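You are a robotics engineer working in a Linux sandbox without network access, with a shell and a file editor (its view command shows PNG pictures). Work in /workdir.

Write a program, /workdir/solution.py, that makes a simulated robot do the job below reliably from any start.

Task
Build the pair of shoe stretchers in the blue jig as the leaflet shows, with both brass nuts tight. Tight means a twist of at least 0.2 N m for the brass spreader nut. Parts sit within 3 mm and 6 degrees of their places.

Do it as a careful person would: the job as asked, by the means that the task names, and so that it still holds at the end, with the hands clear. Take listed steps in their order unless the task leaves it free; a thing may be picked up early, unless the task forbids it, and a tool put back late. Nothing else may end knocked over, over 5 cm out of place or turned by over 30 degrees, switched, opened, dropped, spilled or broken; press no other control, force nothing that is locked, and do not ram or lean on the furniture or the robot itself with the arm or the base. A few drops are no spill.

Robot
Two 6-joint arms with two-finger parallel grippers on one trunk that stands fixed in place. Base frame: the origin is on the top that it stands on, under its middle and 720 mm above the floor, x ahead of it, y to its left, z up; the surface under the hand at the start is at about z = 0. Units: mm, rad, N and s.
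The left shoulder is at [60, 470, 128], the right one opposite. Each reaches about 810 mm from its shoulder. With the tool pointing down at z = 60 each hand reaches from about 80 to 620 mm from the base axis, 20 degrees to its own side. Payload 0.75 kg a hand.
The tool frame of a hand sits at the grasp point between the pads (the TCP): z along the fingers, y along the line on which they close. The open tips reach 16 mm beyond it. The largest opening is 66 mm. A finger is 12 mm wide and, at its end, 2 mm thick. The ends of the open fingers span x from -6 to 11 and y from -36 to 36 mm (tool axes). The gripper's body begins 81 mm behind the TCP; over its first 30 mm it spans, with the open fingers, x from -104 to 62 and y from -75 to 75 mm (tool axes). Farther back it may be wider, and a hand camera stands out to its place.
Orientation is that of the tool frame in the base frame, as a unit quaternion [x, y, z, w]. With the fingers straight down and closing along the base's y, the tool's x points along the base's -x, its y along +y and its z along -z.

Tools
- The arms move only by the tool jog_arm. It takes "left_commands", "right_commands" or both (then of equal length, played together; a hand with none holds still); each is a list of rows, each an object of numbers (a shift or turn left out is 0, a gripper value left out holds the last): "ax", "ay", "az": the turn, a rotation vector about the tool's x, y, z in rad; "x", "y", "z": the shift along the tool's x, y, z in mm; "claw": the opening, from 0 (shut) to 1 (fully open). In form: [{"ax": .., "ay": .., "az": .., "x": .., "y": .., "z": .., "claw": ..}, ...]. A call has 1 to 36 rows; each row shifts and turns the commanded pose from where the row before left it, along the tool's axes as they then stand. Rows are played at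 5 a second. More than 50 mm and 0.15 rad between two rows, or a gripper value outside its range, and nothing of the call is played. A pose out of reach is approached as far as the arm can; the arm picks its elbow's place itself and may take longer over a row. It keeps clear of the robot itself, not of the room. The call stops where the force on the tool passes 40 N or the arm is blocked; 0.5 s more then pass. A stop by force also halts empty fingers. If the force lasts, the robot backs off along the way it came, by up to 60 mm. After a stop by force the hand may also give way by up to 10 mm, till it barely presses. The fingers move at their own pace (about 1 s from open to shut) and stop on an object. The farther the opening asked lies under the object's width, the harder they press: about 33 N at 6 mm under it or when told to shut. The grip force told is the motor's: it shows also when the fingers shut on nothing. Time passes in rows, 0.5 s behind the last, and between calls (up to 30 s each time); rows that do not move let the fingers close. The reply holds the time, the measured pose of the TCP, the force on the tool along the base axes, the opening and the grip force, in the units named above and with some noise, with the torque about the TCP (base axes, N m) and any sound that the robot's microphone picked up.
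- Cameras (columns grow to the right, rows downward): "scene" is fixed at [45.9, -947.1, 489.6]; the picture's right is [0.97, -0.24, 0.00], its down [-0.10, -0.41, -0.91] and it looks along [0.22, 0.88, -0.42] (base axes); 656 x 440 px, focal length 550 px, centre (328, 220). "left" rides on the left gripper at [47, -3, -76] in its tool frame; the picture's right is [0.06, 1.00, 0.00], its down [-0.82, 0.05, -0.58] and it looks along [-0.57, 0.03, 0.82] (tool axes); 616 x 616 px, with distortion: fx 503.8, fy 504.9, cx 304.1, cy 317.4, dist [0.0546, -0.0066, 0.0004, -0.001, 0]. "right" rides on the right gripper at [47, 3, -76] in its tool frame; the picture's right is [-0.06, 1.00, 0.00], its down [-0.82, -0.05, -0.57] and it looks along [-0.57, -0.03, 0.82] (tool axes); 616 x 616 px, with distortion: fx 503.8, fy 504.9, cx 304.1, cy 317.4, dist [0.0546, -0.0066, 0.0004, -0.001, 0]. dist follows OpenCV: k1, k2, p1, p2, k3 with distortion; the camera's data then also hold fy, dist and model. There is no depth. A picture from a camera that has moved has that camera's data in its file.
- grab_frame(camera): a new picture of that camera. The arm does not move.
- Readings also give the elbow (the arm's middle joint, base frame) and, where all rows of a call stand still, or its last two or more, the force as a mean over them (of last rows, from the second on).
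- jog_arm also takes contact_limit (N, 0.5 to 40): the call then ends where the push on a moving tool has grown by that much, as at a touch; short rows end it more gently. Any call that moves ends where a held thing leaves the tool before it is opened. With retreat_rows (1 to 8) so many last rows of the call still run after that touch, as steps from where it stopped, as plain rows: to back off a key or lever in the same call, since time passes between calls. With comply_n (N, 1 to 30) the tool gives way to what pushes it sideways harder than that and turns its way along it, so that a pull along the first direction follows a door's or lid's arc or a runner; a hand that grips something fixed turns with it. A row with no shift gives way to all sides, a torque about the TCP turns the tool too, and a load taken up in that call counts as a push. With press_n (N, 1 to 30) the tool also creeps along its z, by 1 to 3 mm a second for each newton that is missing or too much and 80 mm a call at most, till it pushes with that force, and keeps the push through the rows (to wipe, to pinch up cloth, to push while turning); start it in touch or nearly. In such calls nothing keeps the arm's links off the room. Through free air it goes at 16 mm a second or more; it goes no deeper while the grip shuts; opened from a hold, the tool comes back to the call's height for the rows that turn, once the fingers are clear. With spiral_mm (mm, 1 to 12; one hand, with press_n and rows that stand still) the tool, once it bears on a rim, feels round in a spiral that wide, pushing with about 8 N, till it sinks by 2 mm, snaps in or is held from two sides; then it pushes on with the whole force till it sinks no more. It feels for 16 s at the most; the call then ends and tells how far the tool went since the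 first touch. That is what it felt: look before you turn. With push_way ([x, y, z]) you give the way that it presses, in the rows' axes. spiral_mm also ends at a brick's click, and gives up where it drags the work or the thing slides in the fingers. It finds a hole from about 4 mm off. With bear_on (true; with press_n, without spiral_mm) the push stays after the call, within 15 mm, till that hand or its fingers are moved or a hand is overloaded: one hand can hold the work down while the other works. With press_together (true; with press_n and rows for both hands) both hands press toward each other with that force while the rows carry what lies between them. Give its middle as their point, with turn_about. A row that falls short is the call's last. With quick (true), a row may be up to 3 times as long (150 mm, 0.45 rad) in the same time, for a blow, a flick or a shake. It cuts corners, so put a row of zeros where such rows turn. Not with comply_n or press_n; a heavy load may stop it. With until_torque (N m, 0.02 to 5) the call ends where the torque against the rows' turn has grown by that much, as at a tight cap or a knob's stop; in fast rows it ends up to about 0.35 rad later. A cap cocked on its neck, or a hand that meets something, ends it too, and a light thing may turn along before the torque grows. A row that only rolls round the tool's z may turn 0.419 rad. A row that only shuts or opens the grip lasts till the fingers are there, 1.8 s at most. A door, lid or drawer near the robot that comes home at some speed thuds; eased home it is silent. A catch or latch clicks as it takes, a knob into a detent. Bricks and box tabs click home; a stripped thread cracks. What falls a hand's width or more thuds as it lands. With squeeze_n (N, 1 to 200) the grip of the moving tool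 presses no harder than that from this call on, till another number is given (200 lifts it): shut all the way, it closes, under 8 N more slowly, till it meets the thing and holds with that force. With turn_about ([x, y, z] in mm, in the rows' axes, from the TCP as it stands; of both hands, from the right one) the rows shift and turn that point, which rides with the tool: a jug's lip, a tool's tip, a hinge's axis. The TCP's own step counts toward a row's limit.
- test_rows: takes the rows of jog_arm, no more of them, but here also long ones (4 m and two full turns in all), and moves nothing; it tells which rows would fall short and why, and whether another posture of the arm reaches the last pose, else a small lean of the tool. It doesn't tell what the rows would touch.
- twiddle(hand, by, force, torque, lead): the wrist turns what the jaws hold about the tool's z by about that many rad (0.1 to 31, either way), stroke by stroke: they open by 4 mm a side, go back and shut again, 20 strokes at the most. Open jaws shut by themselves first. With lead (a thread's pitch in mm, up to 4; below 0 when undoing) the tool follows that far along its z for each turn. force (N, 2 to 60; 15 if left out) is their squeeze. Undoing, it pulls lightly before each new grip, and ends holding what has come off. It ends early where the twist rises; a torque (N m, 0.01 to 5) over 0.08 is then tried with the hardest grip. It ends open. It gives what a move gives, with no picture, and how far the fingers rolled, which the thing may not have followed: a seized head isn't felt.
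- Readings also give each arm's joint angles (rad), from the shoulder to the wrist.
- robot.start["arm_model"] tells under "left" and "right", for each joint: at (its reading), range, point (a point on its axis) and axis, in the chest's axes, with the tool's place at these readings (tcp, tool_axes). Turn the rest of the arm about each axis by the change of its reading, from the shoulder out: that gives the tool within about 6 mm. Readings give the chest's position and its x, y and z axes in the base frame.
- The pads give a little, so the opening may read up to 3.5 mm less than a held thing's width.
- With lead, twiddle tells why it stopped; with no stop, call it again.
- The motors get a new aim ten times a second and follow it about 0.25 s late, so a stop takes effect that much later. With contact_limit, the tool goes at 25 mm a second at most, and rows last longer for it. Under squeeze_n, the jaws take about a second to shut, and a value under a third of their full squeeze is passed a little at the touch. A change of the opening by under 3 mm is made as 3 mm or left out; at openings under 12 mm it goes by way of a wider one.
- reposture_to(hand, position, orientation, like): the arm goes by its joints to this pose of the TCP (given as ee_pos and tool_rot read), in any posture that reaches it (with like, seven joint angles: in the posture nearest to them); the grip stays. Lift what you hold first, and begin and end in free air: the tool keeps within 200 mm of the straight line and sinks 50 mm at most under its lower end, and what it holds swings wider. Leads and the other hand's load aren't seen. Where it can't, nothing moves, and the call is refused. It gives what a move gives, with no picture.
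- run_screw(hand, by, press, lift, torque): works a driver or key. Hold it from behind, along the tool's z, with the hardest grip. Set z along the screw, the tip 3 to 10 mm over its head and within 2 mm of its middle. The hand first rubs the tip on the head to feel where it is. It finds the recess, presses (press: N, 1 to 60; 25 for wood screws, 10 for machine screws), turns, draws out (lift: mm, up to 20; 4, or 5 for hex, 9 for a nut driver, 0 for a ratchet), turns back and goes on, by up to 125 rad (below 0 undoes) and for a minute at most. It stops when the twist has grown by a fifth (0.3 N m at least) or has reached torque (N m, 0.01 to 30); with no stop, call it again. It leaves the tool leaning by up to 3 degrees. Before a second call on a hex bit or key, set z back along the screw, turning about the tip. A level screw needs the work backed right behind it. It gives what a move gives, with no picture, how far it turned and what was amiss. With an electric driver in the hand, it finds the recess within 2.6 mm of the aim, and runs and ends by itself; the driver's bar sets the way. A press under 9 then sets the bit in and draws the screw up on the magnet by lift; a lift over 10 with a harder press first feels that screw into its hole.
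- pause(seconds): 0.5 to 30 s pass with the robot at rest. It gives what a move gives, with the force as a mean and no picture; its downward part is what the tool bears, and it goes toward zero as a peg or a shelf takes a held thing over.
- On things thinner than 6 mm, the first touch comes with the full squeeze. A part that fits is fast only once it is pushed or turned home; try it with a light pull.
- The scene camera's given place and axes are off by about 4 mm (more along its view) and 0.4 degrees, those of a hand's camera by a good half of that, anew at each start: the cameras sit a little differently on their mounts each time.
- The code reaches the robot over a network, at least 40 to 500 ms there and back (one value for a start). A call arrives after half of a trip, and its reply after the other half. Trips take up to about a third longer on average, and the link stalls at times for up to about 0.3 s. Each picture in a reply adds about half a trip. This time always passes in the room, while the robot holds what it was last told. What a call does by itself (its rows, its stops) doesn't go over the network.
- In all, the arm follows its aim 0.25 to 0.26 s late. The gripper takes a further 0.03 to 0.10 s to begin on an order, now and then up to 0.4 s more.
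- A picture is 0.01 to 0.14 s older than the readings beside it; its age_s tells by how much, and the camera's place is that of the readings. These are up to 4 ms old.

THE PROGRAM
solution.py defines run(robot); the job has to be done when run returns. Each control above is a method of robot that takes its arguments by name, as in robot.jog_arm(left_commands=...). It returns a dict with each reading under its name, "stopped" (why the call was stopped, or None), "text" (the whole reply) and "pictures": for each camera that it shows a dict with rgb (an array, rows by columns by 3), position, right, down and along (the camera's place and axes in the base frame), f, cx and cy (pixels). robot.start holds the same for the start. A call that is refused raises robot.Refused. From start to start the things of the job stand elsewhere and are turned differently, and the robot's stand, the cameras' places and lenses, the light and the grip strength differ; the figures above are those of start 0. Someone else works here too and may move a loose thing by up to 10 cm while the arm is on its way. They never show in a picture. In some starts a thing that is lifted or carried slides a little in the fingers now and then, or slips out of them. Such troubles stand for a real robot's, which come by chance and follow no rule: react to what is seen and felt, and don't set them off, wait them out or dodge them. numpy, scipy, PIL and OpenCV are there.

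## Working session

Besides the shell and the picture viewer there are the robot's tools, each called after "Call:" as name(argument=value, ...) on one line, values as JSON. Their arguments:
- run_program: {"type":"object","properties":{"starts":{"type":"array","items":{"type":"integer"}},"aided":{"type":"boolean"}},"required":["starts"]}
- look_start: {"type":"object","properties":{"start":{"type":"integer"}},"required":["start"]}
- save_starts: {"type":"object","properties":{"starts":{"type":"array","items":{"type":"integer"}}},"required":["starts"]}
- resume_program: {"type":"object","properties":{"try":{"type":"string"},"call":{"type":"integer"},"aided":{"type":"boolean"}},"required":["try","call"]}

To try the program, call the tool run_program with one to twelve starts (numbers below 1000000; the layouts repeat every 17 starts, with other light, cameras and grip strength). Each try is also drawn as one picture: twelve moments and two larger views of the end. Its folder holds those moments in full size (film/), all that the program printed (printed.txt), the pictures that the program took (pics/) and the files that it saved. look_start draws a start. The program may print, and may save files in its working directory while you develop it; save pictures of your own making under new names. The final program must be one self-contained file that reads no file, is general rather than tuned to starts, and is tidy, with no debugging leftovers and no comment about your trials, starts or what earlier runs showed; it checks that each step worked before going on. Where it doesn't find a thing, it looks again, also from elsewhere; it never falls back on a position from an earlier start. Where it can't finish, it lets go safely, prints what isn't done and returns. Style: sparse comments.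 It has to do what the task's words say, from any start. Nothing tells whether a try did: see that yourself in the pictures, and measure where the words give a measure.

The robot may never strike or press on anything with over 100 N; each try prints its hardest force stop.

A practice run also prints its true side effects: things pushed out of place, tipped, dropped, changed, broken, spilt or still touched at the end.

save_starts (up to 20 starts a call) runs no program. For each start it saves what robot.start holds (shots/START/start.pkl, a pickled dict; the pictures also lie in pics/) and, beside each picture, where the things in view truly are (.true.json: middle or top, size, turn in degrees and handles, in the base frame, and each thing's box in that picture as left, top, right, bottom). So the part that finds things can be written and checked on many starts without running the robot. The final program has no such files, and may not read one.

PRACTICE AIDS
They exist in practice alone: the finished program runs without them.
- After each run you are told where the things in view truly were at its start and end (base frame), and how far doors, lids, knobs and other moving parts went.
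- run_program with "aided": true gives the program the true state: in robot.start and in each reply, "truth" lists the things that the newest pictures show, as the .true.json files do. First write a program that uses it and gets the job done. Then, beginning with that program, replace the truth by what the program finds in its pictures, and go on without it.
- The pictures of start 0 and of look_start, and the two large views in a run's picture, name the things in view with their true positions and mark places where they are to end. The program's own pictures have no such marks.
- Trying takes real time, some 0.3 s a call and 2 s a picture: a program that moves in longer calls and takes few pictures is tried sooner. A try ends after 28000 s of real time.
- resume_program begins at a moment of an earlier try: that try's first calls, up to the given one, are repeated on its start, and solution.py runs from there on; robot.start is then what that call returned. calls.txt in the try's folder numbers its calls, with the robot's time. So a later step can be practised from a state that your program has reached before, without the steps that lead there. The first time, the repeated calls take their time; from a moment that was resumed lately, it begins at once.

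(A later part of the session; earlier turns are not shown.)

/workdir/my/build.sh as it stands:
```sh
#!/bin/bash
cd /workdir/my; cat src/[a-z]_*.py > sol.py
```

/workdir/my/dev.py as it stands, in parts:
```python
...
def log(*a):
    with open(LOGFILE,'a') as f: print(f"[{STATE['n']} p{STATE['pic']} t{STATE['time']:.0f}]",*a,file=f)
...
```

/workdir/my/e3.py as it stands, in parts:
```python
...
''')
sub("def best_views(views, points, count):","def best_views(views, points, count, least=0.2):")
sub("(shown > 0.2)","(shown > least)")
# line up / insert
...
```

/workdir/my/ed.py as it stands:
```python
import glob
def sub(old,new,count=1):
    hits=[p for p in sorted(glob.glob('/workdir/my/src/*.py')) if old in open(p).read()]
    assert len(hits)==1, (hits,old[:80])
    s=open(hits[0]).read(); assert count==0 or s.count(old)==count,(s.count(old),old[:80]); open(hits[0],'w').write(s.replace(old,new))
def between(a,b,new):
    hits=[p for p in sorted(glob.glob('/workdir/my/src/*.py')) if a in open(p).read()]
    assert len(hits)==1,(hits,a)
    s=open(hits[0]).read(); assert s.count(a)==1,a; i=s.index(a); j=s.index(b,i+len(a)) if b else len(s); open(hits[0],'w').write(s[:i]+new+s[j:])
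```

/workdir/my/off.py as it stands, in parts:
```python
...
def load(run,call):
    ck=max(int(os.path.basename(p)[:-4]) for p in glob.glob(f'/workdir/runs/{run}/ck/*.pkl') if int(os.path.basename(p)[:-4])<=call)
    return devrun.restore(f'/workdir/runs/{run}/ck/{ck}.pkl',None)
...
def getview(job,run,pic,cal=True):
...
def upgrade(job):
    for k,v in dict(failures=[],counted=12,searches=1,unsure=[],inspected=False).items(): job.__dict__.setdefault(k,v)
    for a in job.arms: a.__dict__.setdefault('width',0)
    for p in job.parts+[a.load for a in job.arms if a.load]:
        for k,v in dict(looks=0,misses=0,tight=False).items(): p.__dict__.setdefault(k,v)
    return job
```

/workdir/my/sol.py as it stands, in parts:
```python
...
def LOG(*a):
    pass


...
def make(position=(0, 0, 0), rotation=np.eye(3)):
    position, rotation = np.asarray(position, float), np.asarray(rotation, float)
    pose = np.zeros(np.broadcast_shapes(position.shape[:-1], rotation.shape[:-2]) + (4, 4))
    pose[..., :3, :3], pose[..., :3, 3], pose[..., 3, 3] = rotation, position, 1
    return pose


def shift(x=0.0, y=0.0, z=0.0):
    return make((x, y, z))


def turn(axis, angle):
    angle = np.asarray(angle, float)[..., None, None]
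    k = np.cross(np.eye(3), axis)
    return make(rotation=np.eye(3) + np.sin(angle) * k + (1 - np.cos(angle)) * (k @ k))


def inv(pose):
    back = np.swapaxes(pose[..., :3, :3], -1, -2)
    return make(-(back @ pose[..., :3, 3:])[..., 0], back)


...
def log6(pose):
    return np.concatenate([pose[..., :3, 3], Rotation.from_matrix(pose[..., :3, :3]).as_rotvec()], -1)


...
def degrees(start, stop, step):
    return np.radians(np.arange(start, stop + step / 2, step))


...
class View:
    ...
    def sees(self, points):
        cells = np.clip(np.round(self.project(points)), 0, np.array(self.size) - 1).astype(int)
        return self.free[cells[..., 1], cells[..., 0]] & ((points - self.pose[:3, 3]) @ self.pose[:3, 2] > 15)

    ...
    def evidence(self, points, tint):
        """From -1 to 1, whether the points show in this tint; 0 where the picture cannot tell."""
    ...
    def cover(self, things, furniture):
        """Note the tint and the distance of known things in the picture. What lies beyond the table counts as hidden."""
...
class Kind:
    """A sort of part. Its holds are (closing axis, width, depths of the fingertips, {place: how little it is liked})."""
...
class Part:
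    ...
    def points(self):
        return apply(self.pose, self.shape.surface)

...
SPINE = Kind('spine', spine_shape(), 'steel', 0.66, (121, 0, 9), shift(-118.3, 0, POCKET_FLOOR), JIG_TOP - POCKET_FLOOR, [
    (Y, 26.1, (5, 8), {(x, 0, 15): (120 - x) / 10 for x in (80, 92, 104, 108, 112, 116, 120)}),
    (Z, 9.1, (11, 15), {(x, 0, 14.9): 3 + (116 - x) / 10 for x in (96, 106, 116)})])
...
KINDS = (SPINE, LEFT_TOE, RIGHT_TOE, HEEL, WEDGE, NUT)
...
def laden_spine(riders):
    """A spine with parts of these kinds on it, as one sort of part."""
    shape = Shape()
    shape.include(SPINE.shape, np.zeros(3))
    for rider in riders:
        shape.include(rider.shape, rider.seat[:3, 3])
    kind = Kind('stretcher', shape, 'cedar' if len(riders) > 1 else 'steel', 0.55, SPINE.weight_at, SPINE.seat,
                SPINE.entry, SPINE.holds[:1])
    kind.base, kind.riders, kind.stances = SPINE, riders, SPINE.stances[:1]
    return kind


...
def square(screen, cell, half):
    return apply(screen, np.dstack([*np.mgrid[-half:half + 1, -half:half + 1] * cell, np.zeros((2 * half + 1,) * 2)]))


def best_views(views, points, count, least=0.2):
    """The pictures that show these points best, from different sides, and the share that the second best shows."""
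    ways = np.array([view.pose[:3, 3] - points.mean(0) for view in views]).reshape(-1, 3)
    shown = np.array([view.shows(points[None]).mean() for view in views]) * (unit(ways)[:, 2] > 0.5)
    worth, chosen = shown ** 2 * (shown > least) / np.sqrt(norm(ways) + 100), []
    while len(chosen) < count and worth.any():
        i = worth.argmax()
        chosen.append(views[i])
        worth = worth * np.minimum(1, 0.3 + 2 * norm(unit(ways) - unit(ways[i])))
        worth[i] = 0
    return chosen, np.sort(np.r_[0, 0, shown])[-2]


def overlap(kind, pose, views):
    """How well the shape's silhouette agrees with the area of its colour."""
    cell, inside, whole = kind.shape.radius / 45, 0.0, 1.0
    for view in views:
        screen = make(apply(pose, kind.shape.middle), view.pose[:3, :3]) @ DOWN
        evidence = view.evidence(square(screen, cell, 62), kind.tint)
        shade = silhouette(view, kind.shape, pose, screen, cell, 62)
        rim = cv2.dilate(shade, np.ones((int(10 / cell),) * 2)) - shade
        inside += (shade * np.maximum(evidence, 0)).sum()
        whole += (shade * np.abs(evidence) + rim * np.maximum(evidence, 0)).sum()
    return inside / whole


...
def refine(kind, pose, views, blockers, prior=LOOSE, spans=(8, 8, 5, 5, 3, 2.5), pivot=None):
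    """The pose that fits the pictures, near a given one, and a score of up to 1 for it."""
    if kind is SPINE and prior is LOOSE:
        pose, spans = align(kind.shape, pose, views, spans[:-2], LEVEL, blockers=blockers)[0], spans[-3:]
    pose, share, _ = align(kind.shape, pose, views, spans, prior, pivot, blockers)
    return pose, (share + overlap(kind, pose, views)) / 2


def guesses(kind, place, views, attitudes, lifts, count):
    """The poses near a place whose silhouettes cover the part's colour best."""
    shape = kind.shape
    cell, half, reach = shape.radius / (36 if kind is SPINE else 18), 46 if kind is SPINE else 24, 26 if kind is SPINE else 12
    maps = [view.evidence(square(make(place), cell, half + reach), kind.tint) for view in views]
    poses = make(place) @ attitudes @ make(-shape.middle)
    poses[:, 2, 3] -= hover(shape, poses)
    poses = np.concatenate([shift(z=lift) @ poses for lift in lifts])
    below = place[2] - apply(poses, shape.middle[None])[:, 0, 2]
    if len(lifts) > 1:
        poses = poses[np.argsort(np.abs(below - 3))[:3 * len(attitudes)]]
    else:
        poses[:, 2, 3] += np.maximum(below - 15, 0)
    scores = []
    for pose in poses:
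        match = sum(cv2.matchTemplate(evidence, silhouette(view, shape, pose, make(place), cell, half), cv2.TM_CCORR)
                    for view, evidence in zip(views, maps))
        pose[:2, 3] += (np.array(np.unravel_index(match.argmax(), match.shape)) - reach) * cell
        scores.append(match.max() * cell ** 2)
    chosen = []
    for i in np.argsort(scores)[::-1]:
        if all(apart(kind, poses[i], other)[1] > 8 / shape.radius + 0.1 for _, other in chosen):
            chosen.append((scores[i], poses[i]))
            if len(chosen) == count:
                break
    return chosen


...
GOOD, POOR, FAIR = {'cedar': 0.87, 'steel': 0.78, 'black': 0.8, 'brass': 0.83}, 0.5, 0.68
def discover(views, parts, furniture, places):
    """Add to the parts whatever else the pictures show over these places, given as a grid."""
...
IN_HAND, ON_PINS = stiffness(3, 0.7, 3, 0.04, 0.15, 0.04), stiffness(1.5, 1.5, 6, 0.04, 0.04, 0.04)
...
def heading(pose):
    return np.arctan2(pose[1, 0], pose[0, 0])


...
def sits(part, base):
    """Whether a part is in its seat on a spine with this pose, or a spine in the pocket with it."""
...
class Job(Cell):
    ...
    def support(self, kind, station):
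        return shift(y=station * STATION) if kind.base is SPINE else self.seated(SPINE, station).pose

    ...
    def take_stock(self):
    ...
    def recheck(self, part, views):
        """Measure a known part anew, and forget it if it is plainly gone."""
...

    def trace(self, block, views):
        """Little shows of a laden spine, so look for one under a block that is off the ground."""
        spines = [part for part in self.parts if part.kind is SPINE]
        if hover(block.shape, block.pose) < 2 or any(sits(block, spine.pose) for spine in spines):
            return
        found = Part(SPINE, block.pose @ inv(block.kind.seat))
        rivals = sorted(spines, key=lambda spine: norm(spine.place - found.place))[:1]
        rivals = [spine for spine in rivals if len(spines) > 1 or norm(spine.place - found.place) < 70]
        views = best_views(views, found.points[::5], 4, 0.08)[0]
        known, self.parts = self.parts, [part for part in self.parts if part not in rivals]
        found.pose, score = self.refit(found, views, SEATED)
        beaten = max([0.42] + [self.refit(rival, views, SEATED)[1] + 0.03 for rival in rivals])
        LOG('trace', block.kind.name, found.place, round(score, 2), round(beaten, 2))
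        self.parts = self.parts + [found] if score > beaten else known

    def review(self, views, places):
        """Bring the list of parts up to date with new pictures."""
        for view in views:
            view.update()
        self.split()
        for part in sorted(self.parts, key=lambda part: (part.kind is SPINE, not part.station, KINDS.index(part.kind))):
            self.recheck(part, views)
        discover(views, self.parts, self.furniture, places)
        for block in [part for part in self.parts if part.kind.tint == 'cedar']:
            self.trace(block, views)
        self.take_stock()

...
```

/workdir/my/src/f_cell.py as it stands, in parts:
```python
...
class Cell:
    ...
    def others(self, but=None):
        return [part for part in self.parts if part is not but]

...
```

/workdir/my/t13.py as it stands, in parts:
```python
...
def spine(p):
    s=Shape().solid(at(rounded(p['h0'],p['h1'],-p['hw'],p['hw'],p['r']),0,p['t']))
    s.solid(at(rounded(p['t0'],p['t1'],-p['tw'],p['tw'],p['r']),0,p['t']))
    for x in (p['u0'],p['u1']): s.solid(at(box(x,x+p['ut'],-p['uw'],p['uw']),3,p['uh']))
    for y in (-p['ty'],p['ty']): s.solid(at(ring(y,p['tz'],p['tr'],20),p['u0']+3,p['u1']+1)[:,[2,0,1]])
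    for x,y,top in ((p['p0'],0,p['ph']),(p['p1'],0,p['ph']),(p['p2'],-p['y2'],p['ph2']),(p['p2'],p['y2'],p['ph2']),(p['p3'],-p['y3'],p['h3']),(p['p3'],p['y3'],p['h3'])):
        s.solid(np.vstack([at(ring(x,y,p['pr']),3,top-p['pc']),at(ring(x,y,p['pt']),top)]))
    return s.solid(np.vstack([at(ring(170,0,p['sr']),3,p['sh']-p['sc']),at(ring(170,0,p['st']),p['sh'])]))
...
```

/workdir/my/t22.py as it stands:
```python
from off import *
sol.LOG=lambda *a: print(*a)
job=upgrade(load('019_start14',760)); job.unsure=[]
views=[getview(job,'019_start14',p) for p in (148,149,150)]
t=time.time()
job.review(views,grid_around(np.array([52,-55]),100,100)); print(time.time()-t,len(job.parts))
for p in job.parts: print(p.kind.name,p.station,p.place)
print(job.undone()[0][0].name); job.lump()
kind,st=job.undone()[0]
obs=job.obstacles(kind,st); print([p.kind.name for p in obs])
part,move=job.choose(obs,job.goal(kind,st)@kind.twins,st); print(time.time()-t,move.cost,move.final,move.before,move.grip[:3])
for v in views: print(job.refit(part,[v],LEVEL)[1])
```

```bash
cd /workdir/my; cat > e5.py <<'E'
from ed import *
sub('''    kind = Kind('stretcher', shape, 'cedar' if len(riders) > 1 else 'steel', 0.55, SPINE.weight_at, SPINE.seat,
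                SPINE.entry, SPINE.holds[:1])
''','''    kind = Kind('stretcher', shape, 'cedar', 0.6, SPINE.weight_at, SPINE.seat, SPINE.entry, SPINE.holds[:1])
''')
sub('''def overlap(kind, pose, views):''','''def likeness(view, points, kind):
    return np.max([view.evidence(points, tint) for tint in {piece.tint for piece in (kind.base, *kind.riders)}], 0)


def overlap(kind, pose, views):''')
sub("evidence = view.evidence(square(screen, cell, 62), kind.tint)","evidence = likeness(view, square(screen, cell, 62), kind)")
sub('''    cell, half, reach = shape.radius / (36 if kind is SPINE else 18), 46 if kind is SPINE else 24, 26 if kind is SPINE else 12
    maps = [view.evidence(square(make(place), cell, half + reach), kind.tint) for view in views]''',
'''    cell, half, reach = (shape.radius / 36, 46, 26) if kind.base is SPINE else (shape.radius / 18, 24, 12)
    maps = [likeness(view, square(make(place), cell, half + reach), kind) for view in views]''')
between('''    def trace(self, block, views):''','''    def review(''','''    def trace(self, spine, views):
        """Little shows of a laden spine, so see with the parts on it whether it has moved."""
        riders = [part for part in self.riders(spine) if part.station == spine.station]
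        if not riders:
            return
        whole = Part(laden_spine(tuple(part.kind for part in riders)), spine.pose)
        blockers = [(part.shape, part.pose) for part in self.others(spine) if part not in riders]
        views = [view for view in views if view.sees(whole.points[::20]).any()]
        for view in views:
            view.cover(blockers, self.furniture)
        views, shown = best_views(views, whole.points[::20], 4)
        if shown < 0.35:
            return
        pose, score = refine(whole.kind, whole.pose, views, blockers, ON_PINS, (8, 5, 3, 2.5))
        LOG('trace', spine.station, len(riders), round(score, 2), round(shown, 2), log6(inv(whole.pose @ shift(103, 0, 29)) @ pose @ shift(103, 0, 29)) * [1, 1, 1, 57, 57, 57])
        if score < FAIR:
            for _, guess in guesses(whole.kind, whole.place, views[:3], turn(Z, degrees(0, 356, 4)), [0.0], 4):
                other, better = refine(whole.kind, guess, views, blockers)
                LOG('traced', round(better, 2), other[:3, 3], heading(other))
                if better > score + 0.05:
                    pose, score = other, better
        if score > whole.kind.fair and not (spine.station and sits(Part(SPINE, pose), self.support(SPINE, spine.station))):
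            for part in (spine, *riders):
                part.pose, part.station = pose @ inv(whole.pose) @ part.pose, None

''')
between('''        for part in sorted(self.parts, key=lambda part: (part.kind is SPINE''','''        self.take_stock()''',
'''        for spine in [part for part in self.parts if part.kind is SPINE]:
            self.trace(spine, views)
        for part in sorted(self.parts, key=lambda part: (not part.station, KINDS.index(part.kind))):
            self.recheck(part, views)
        discover(views, self.parts, self.furniture, places)
''')
sub("def best_views(views, points, count, least=0.2):","def best_views(views, points, count):")
sub("(shown > least)","(shown > 0.2)")
E
python3 e5.py; ./build.sh; python3 t22.py 2>&1 | cut -c1-170
cat > t23.py <<'E'
from off import *
sol.LOG=lambda *a: print(*a) if a[0].startswith('trace') else None
for s in (0,4,6,7,12):
    run=f'019_start{s}'
    L=[l for l in open(f'/workdir/runs/{run}/log.txt') if '] review' in l]
    import re
    for call,pic in sorted({tuple(map(int,re.match(r'\[(\d+) p(\d+)',l).groups())) for l in L})[2:]:
        job=upgrade(load(run,call))
        for a in job.arms: a.load=None
        views=[getview(job,run,p) for p in range(pic-2,pic+1)]
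        print(s,call,end=': ')
        for sp in [p for p in job.parts if p.kind is SPINE]:
            st=sp.station; job.trace(sp,views)
            if sp.station!=st: print('MOVED')
        print()
E
python3 t23.py 2>&1 | grep . | cut -c1-120
```

```text
trace -1 5 0.37 0.86 [-0.08 -0.42 -0.57  0.78  0.38  0.27]
traced 0.77 [-85.75 -66.46  24.79] 0.22204300539732905
traced 0.48 [-75.31 -82.16  23.65] 0.4171172542100192
traced 0.52 [-49.03  96.69  24.09] -0.7002606755853469
traced 0.49 [-29.48 120.91  26.35] -0.8991519414030267
review left toe half 1 [74.32 83.02 42.69] 0.94 0.43 [ 0.02 -0.85  0.46  0.36  0.18  0.03]
review right toe half 1 [74.55 30.03 42.59] 0.89 0.46 [ 0.02  0.18 -0.14  0.84  0.08 -0.33]
review spine None [ 14.52 -43.78  53.82] 0.55 0.34 [-0.16  0.57 -0.01 -0.    0.01 -0.12]
review left toe half None [96.55  2.49 46.33] 0.88 0.53 [-0.47 -0.15 -0.17 -0.37  0.11 -0.42]
review right toe half None [107.72 -49.62  46.17] 0.91 0.58 [ 0.07 -1.01 -0.1   0.18  0.17  0.62]
review heel block None [-63.92 -61.22  49.64] 0.96 0.53 [-0.35 -0.52  0.16 -0.18  0.38 -0.5 ]
review nut None [ 79.5  -28.44  82.45] 0.81 0.87 [ 0.49 -0.78 -4.71  0.31  0.26 -0.13]
instead 0.82 ('nut', array([ 80.14, -29.18,  77.83]))
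6.445545196533203 12
spine 1 [-14.8   54.97  50.5 ]
spine None [ 14.52 -43.78  53.82]
left toe half 1 [74.4  82.09 43.08]
left toe half None [96.33  2.   45.94]
right toe half 1 [74.51 29.67 42.13]
right toe half None [108.11 -50.04  45.87]
heel block 1 [-94.51  54.48  46.86]
heel block None [-64.07 -61.48  49.98]
wedge 1 [52.9  55.93 53.97]
wedge None [ 80.56 -28.24  57.41]
nut 1 [51.69 56.02 73.83]
nut None [ 80.21 -29.12  77.74]
spine
lumped 5 [ 14.52 -43.78  53.82]
['stretcher']
plan stretcher 1.2 20 [(0, 1, 179), (1, 1, 179)]
7.727097988128662 1.1600263 True 44.1 [[ -1.    0.    0.  118.5]
 [  0.    1.    0.    0. ]
 [  0.    0.   -1.   23. ]]
0.839453650419838
0.7672995508746439
0.7820850287693387
0 195: 
0 381: trace 1 4 0.76 0.7 [ 0.58 -0.33 -0.48 -0.1   0.17 -0.01]
trace -1 3 0.84 0.55 [-0.02 -0.44 -0.24  0.17  0.08 -0.22]
0 548: trace 1 5 0.78 0.81 [-0.5   1.15 -0.48  0.24 -0.08 -0.13]
trace -1 4 0.84 0.46 [ 0.09 -0.06 -0.05  0.11 -0.07 -0.24]
0 689: trace 1 5 0.81 0.62 [-0.44  1.27 -0.35 -0.26 -0.15  0.02]
trace -1 5 0.77 0.87 [-0.82 -0.51 -0.03 -0.57 -0.13  0.38]
0 696: trace 1 5 0.79 0.81 [-0.29  0.98 -0.33 -0.51 -0.03 -0.06]
trace -1 5 0.81 0.51 [-1.05 -0.47 -0.24  0.38  0.01  0.25]
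0 703: trace 1 5 0.78 0.47 [-0.35  1.09 -0.01 -0.58  0.22 -0.04]
trace -1 5 0.79 0.78 [-0.88 -0.29 -0.25 -0.09 -0.1   0.36]
4 185: 
4 377: trace 1 3 0.75 0.44 [-1.25  0.76 -0.38 -0.27 -0.05 -0.09]
4 436: trace 1 4 0.77 0.72 [ 0.02  0.73  0.35 -0.31  0.72 -0.34]
trace -1 3 0.85 0.49 [ 0.4  -0.43 -0.43 -0.66 -0.04  0.38]
4 624: trace 1 5 0.78 0.88 [ 1.19  1.07 -0.03  0.23  0.03 -0.32]
trace -1 4 0.87 0.73 [ 0.29  0.   -0.07 -0.41  0.    0.28]
4 706: trace 1 5 0.83 0.43 [ 1.39  0.59  0.14 -0.5   0.09 -0.23]
trace -1 5 0.77 0.81 [ 0.54  0.12 -0.47 -0.5  -0.22 -0.08]
4 830: trace 1 5 0.79 0.72 [ 1.45  0.88 -0.3  -0.25  0.12 -0.24]
trace -1 5 0.8 0.72 [-0.12  0.22 -0.5  -0.13  0.2  -0.52]
4 837: trace 1 5 0.77 0.9 [ 1.06  0.87 -0.15  0.16  0.04 -0.29]
4 844: trace 1 5 0.77 0.46 [ 1.05  0.48  0.08 -0.18  0.02 -0.16]
trace -1 5 0.8 0.77 [ 0.2   0.14 -0.48 -0.07  0.17 -0.38]
6 391: trace 1 4 0.82 0.86 [ 0.21  0.75 -0.33 -0.18 -0.11 -0.04]
trace -1 3 0.85 0.56 [ 0.86  0.26  0.04 -0.4  -0.    0.15]
6 561: trace 1 5 0.76 0.9 [-0.27  1.2  -0.1   0.69 -0.   -0.06]
6 722: trace 1 5 0.86 0.72 [-0.17  0.66 -0.18 -0.13 -0.06  0.11]
trace -1 5 0.81 0.75 [-0.91  0.2  -0.45 -0.07 -0.12 -0.42]
6 729: trace 1 5 0.77 0.95 [-0.03  1.06 -0.36 -0.18 -0.18 -0.22]
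trace -1 5 0.83 0.61 [-1.04  0.31 -0.07  0.06 -0.07 -0.42]
6 736: trace 1 5 0.84 0.61 [-0.15  0.7  -0.04 -0.44 -0.05 -0.07]
trace -1 5 0.8 0.95 [-1.07  0.12 -0.43  0.21 -0.2  -0.35]
7 436: trace 1 4 0.75 0.7 [ 0.27 -0.21 -0.87 -0.52 -0.18  0.28]
trace -1 3 0.83 0.47 [ 0.21 -1.1  -0.68 -0.28 -0.32  0.28]
7 461: 
7 633: trace 1 5 0.77 0.81 [ 0.79  0.53 -0.27  0.56 -0.18 -0.22]
7 782: trace 1 5 0.78 0.67 [ 0.74  0.31 -0.43 -0.24 -0.08 -0.12]
trace -1 5 0.79 0.71 [-1.14 -0.07 -1.01 -0.05 -0.03 -0.56]
7 789: trace 1 5 0.76 0.93 [ 0.84  0.45 -0.5   0.13 -0.05 -0.17]
7 796: trace 1 5 0.8 0.38 [ 0.87  0.38 -0.82 -0.77 -0.06 -0.04]
trace -1 5 0.76 0.76 [-0.83 -0.05 -0.55 -0.27  0.2  -0.67]
12 229: 
12 422: 
12 466: trace 1 4 0.78 0.7 [ 0.04  0.45 -0.71 -0.15 -0.01  0.31]
trace -1 3 0.78 0.48 [ 0.6   0.28  0.17 -0.07  0.33 -0.3 ]
12 641: trace 1 5 0.77 0.87 [-0.5   0.51 -0.54  0.17 -0.06  0.09]
trace -1 4 0.8 0.43 [ 0.7   0.03  0.05  0.11 -0.    0.12]
12 787: trace -1 5 0.74 0.77 [-1.23  0.27 -0.73  0.19 -0.5  -0.11]
12 809: trace 1 5 0.85 0.35 [-0.6   0.74 -0.18 -0.09 -0.2  -0.17]
trace -1 5 0.76 0.82 [-0.91  0.63 -0.41  0.37 -0.42  0.29]
12 924: trace -1 5 0.75 0.87 [-0.07  0.41 -0.74  0.24 -0.29 -0.43]
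12 931: trace 1 5 0.79 0.96 [-0.35  0.63 -0.6  -0.01  0.08  0.08]
trace -1 5 0.78 0.49 [ 0.03  0.43 -0.33 -0.39 -0.12 -0.25]
12 938: trace 1 5 0.79 0.44 [-0.12  0.62 -0.36 -0.32  0.11  0.22]
trace -1 5 0.75 0.76 [ 0.16  0.41 -0.26 -0.11 -0.11 -0.33]
```

```bash
cd /workdir; ls; cat solution.py; wc -l my/src/*.py; ls runs | tail -20
```

```text
my
pics
runs
shots
solution.py
start0
import sys; sys.path.insert(0,'/workdir/my'); import devrun
def run(robot): devrun.run(robot,t=2300,trouble=10)
   80 my/src/a_geometry.py
  192 my/src/b_shapes.py
  257 my/src/c_arm.py
  259 my/src/d_vision.py
  279 my/src/e_parts.py
  200 my/src/f_cell.py
  121 my/src/g_plan.py
  559 my/src/h_job.py
 1947 total
012_start8
013_start1
013_start2
014_start8
015_start1
015_start2
016_start8
017_start8
018_start0
018_start10
018_start3
018_start5
018_start6
018_start7
019_start0
019_start12
019_start14
019_start4
019_start6
019_start7
```

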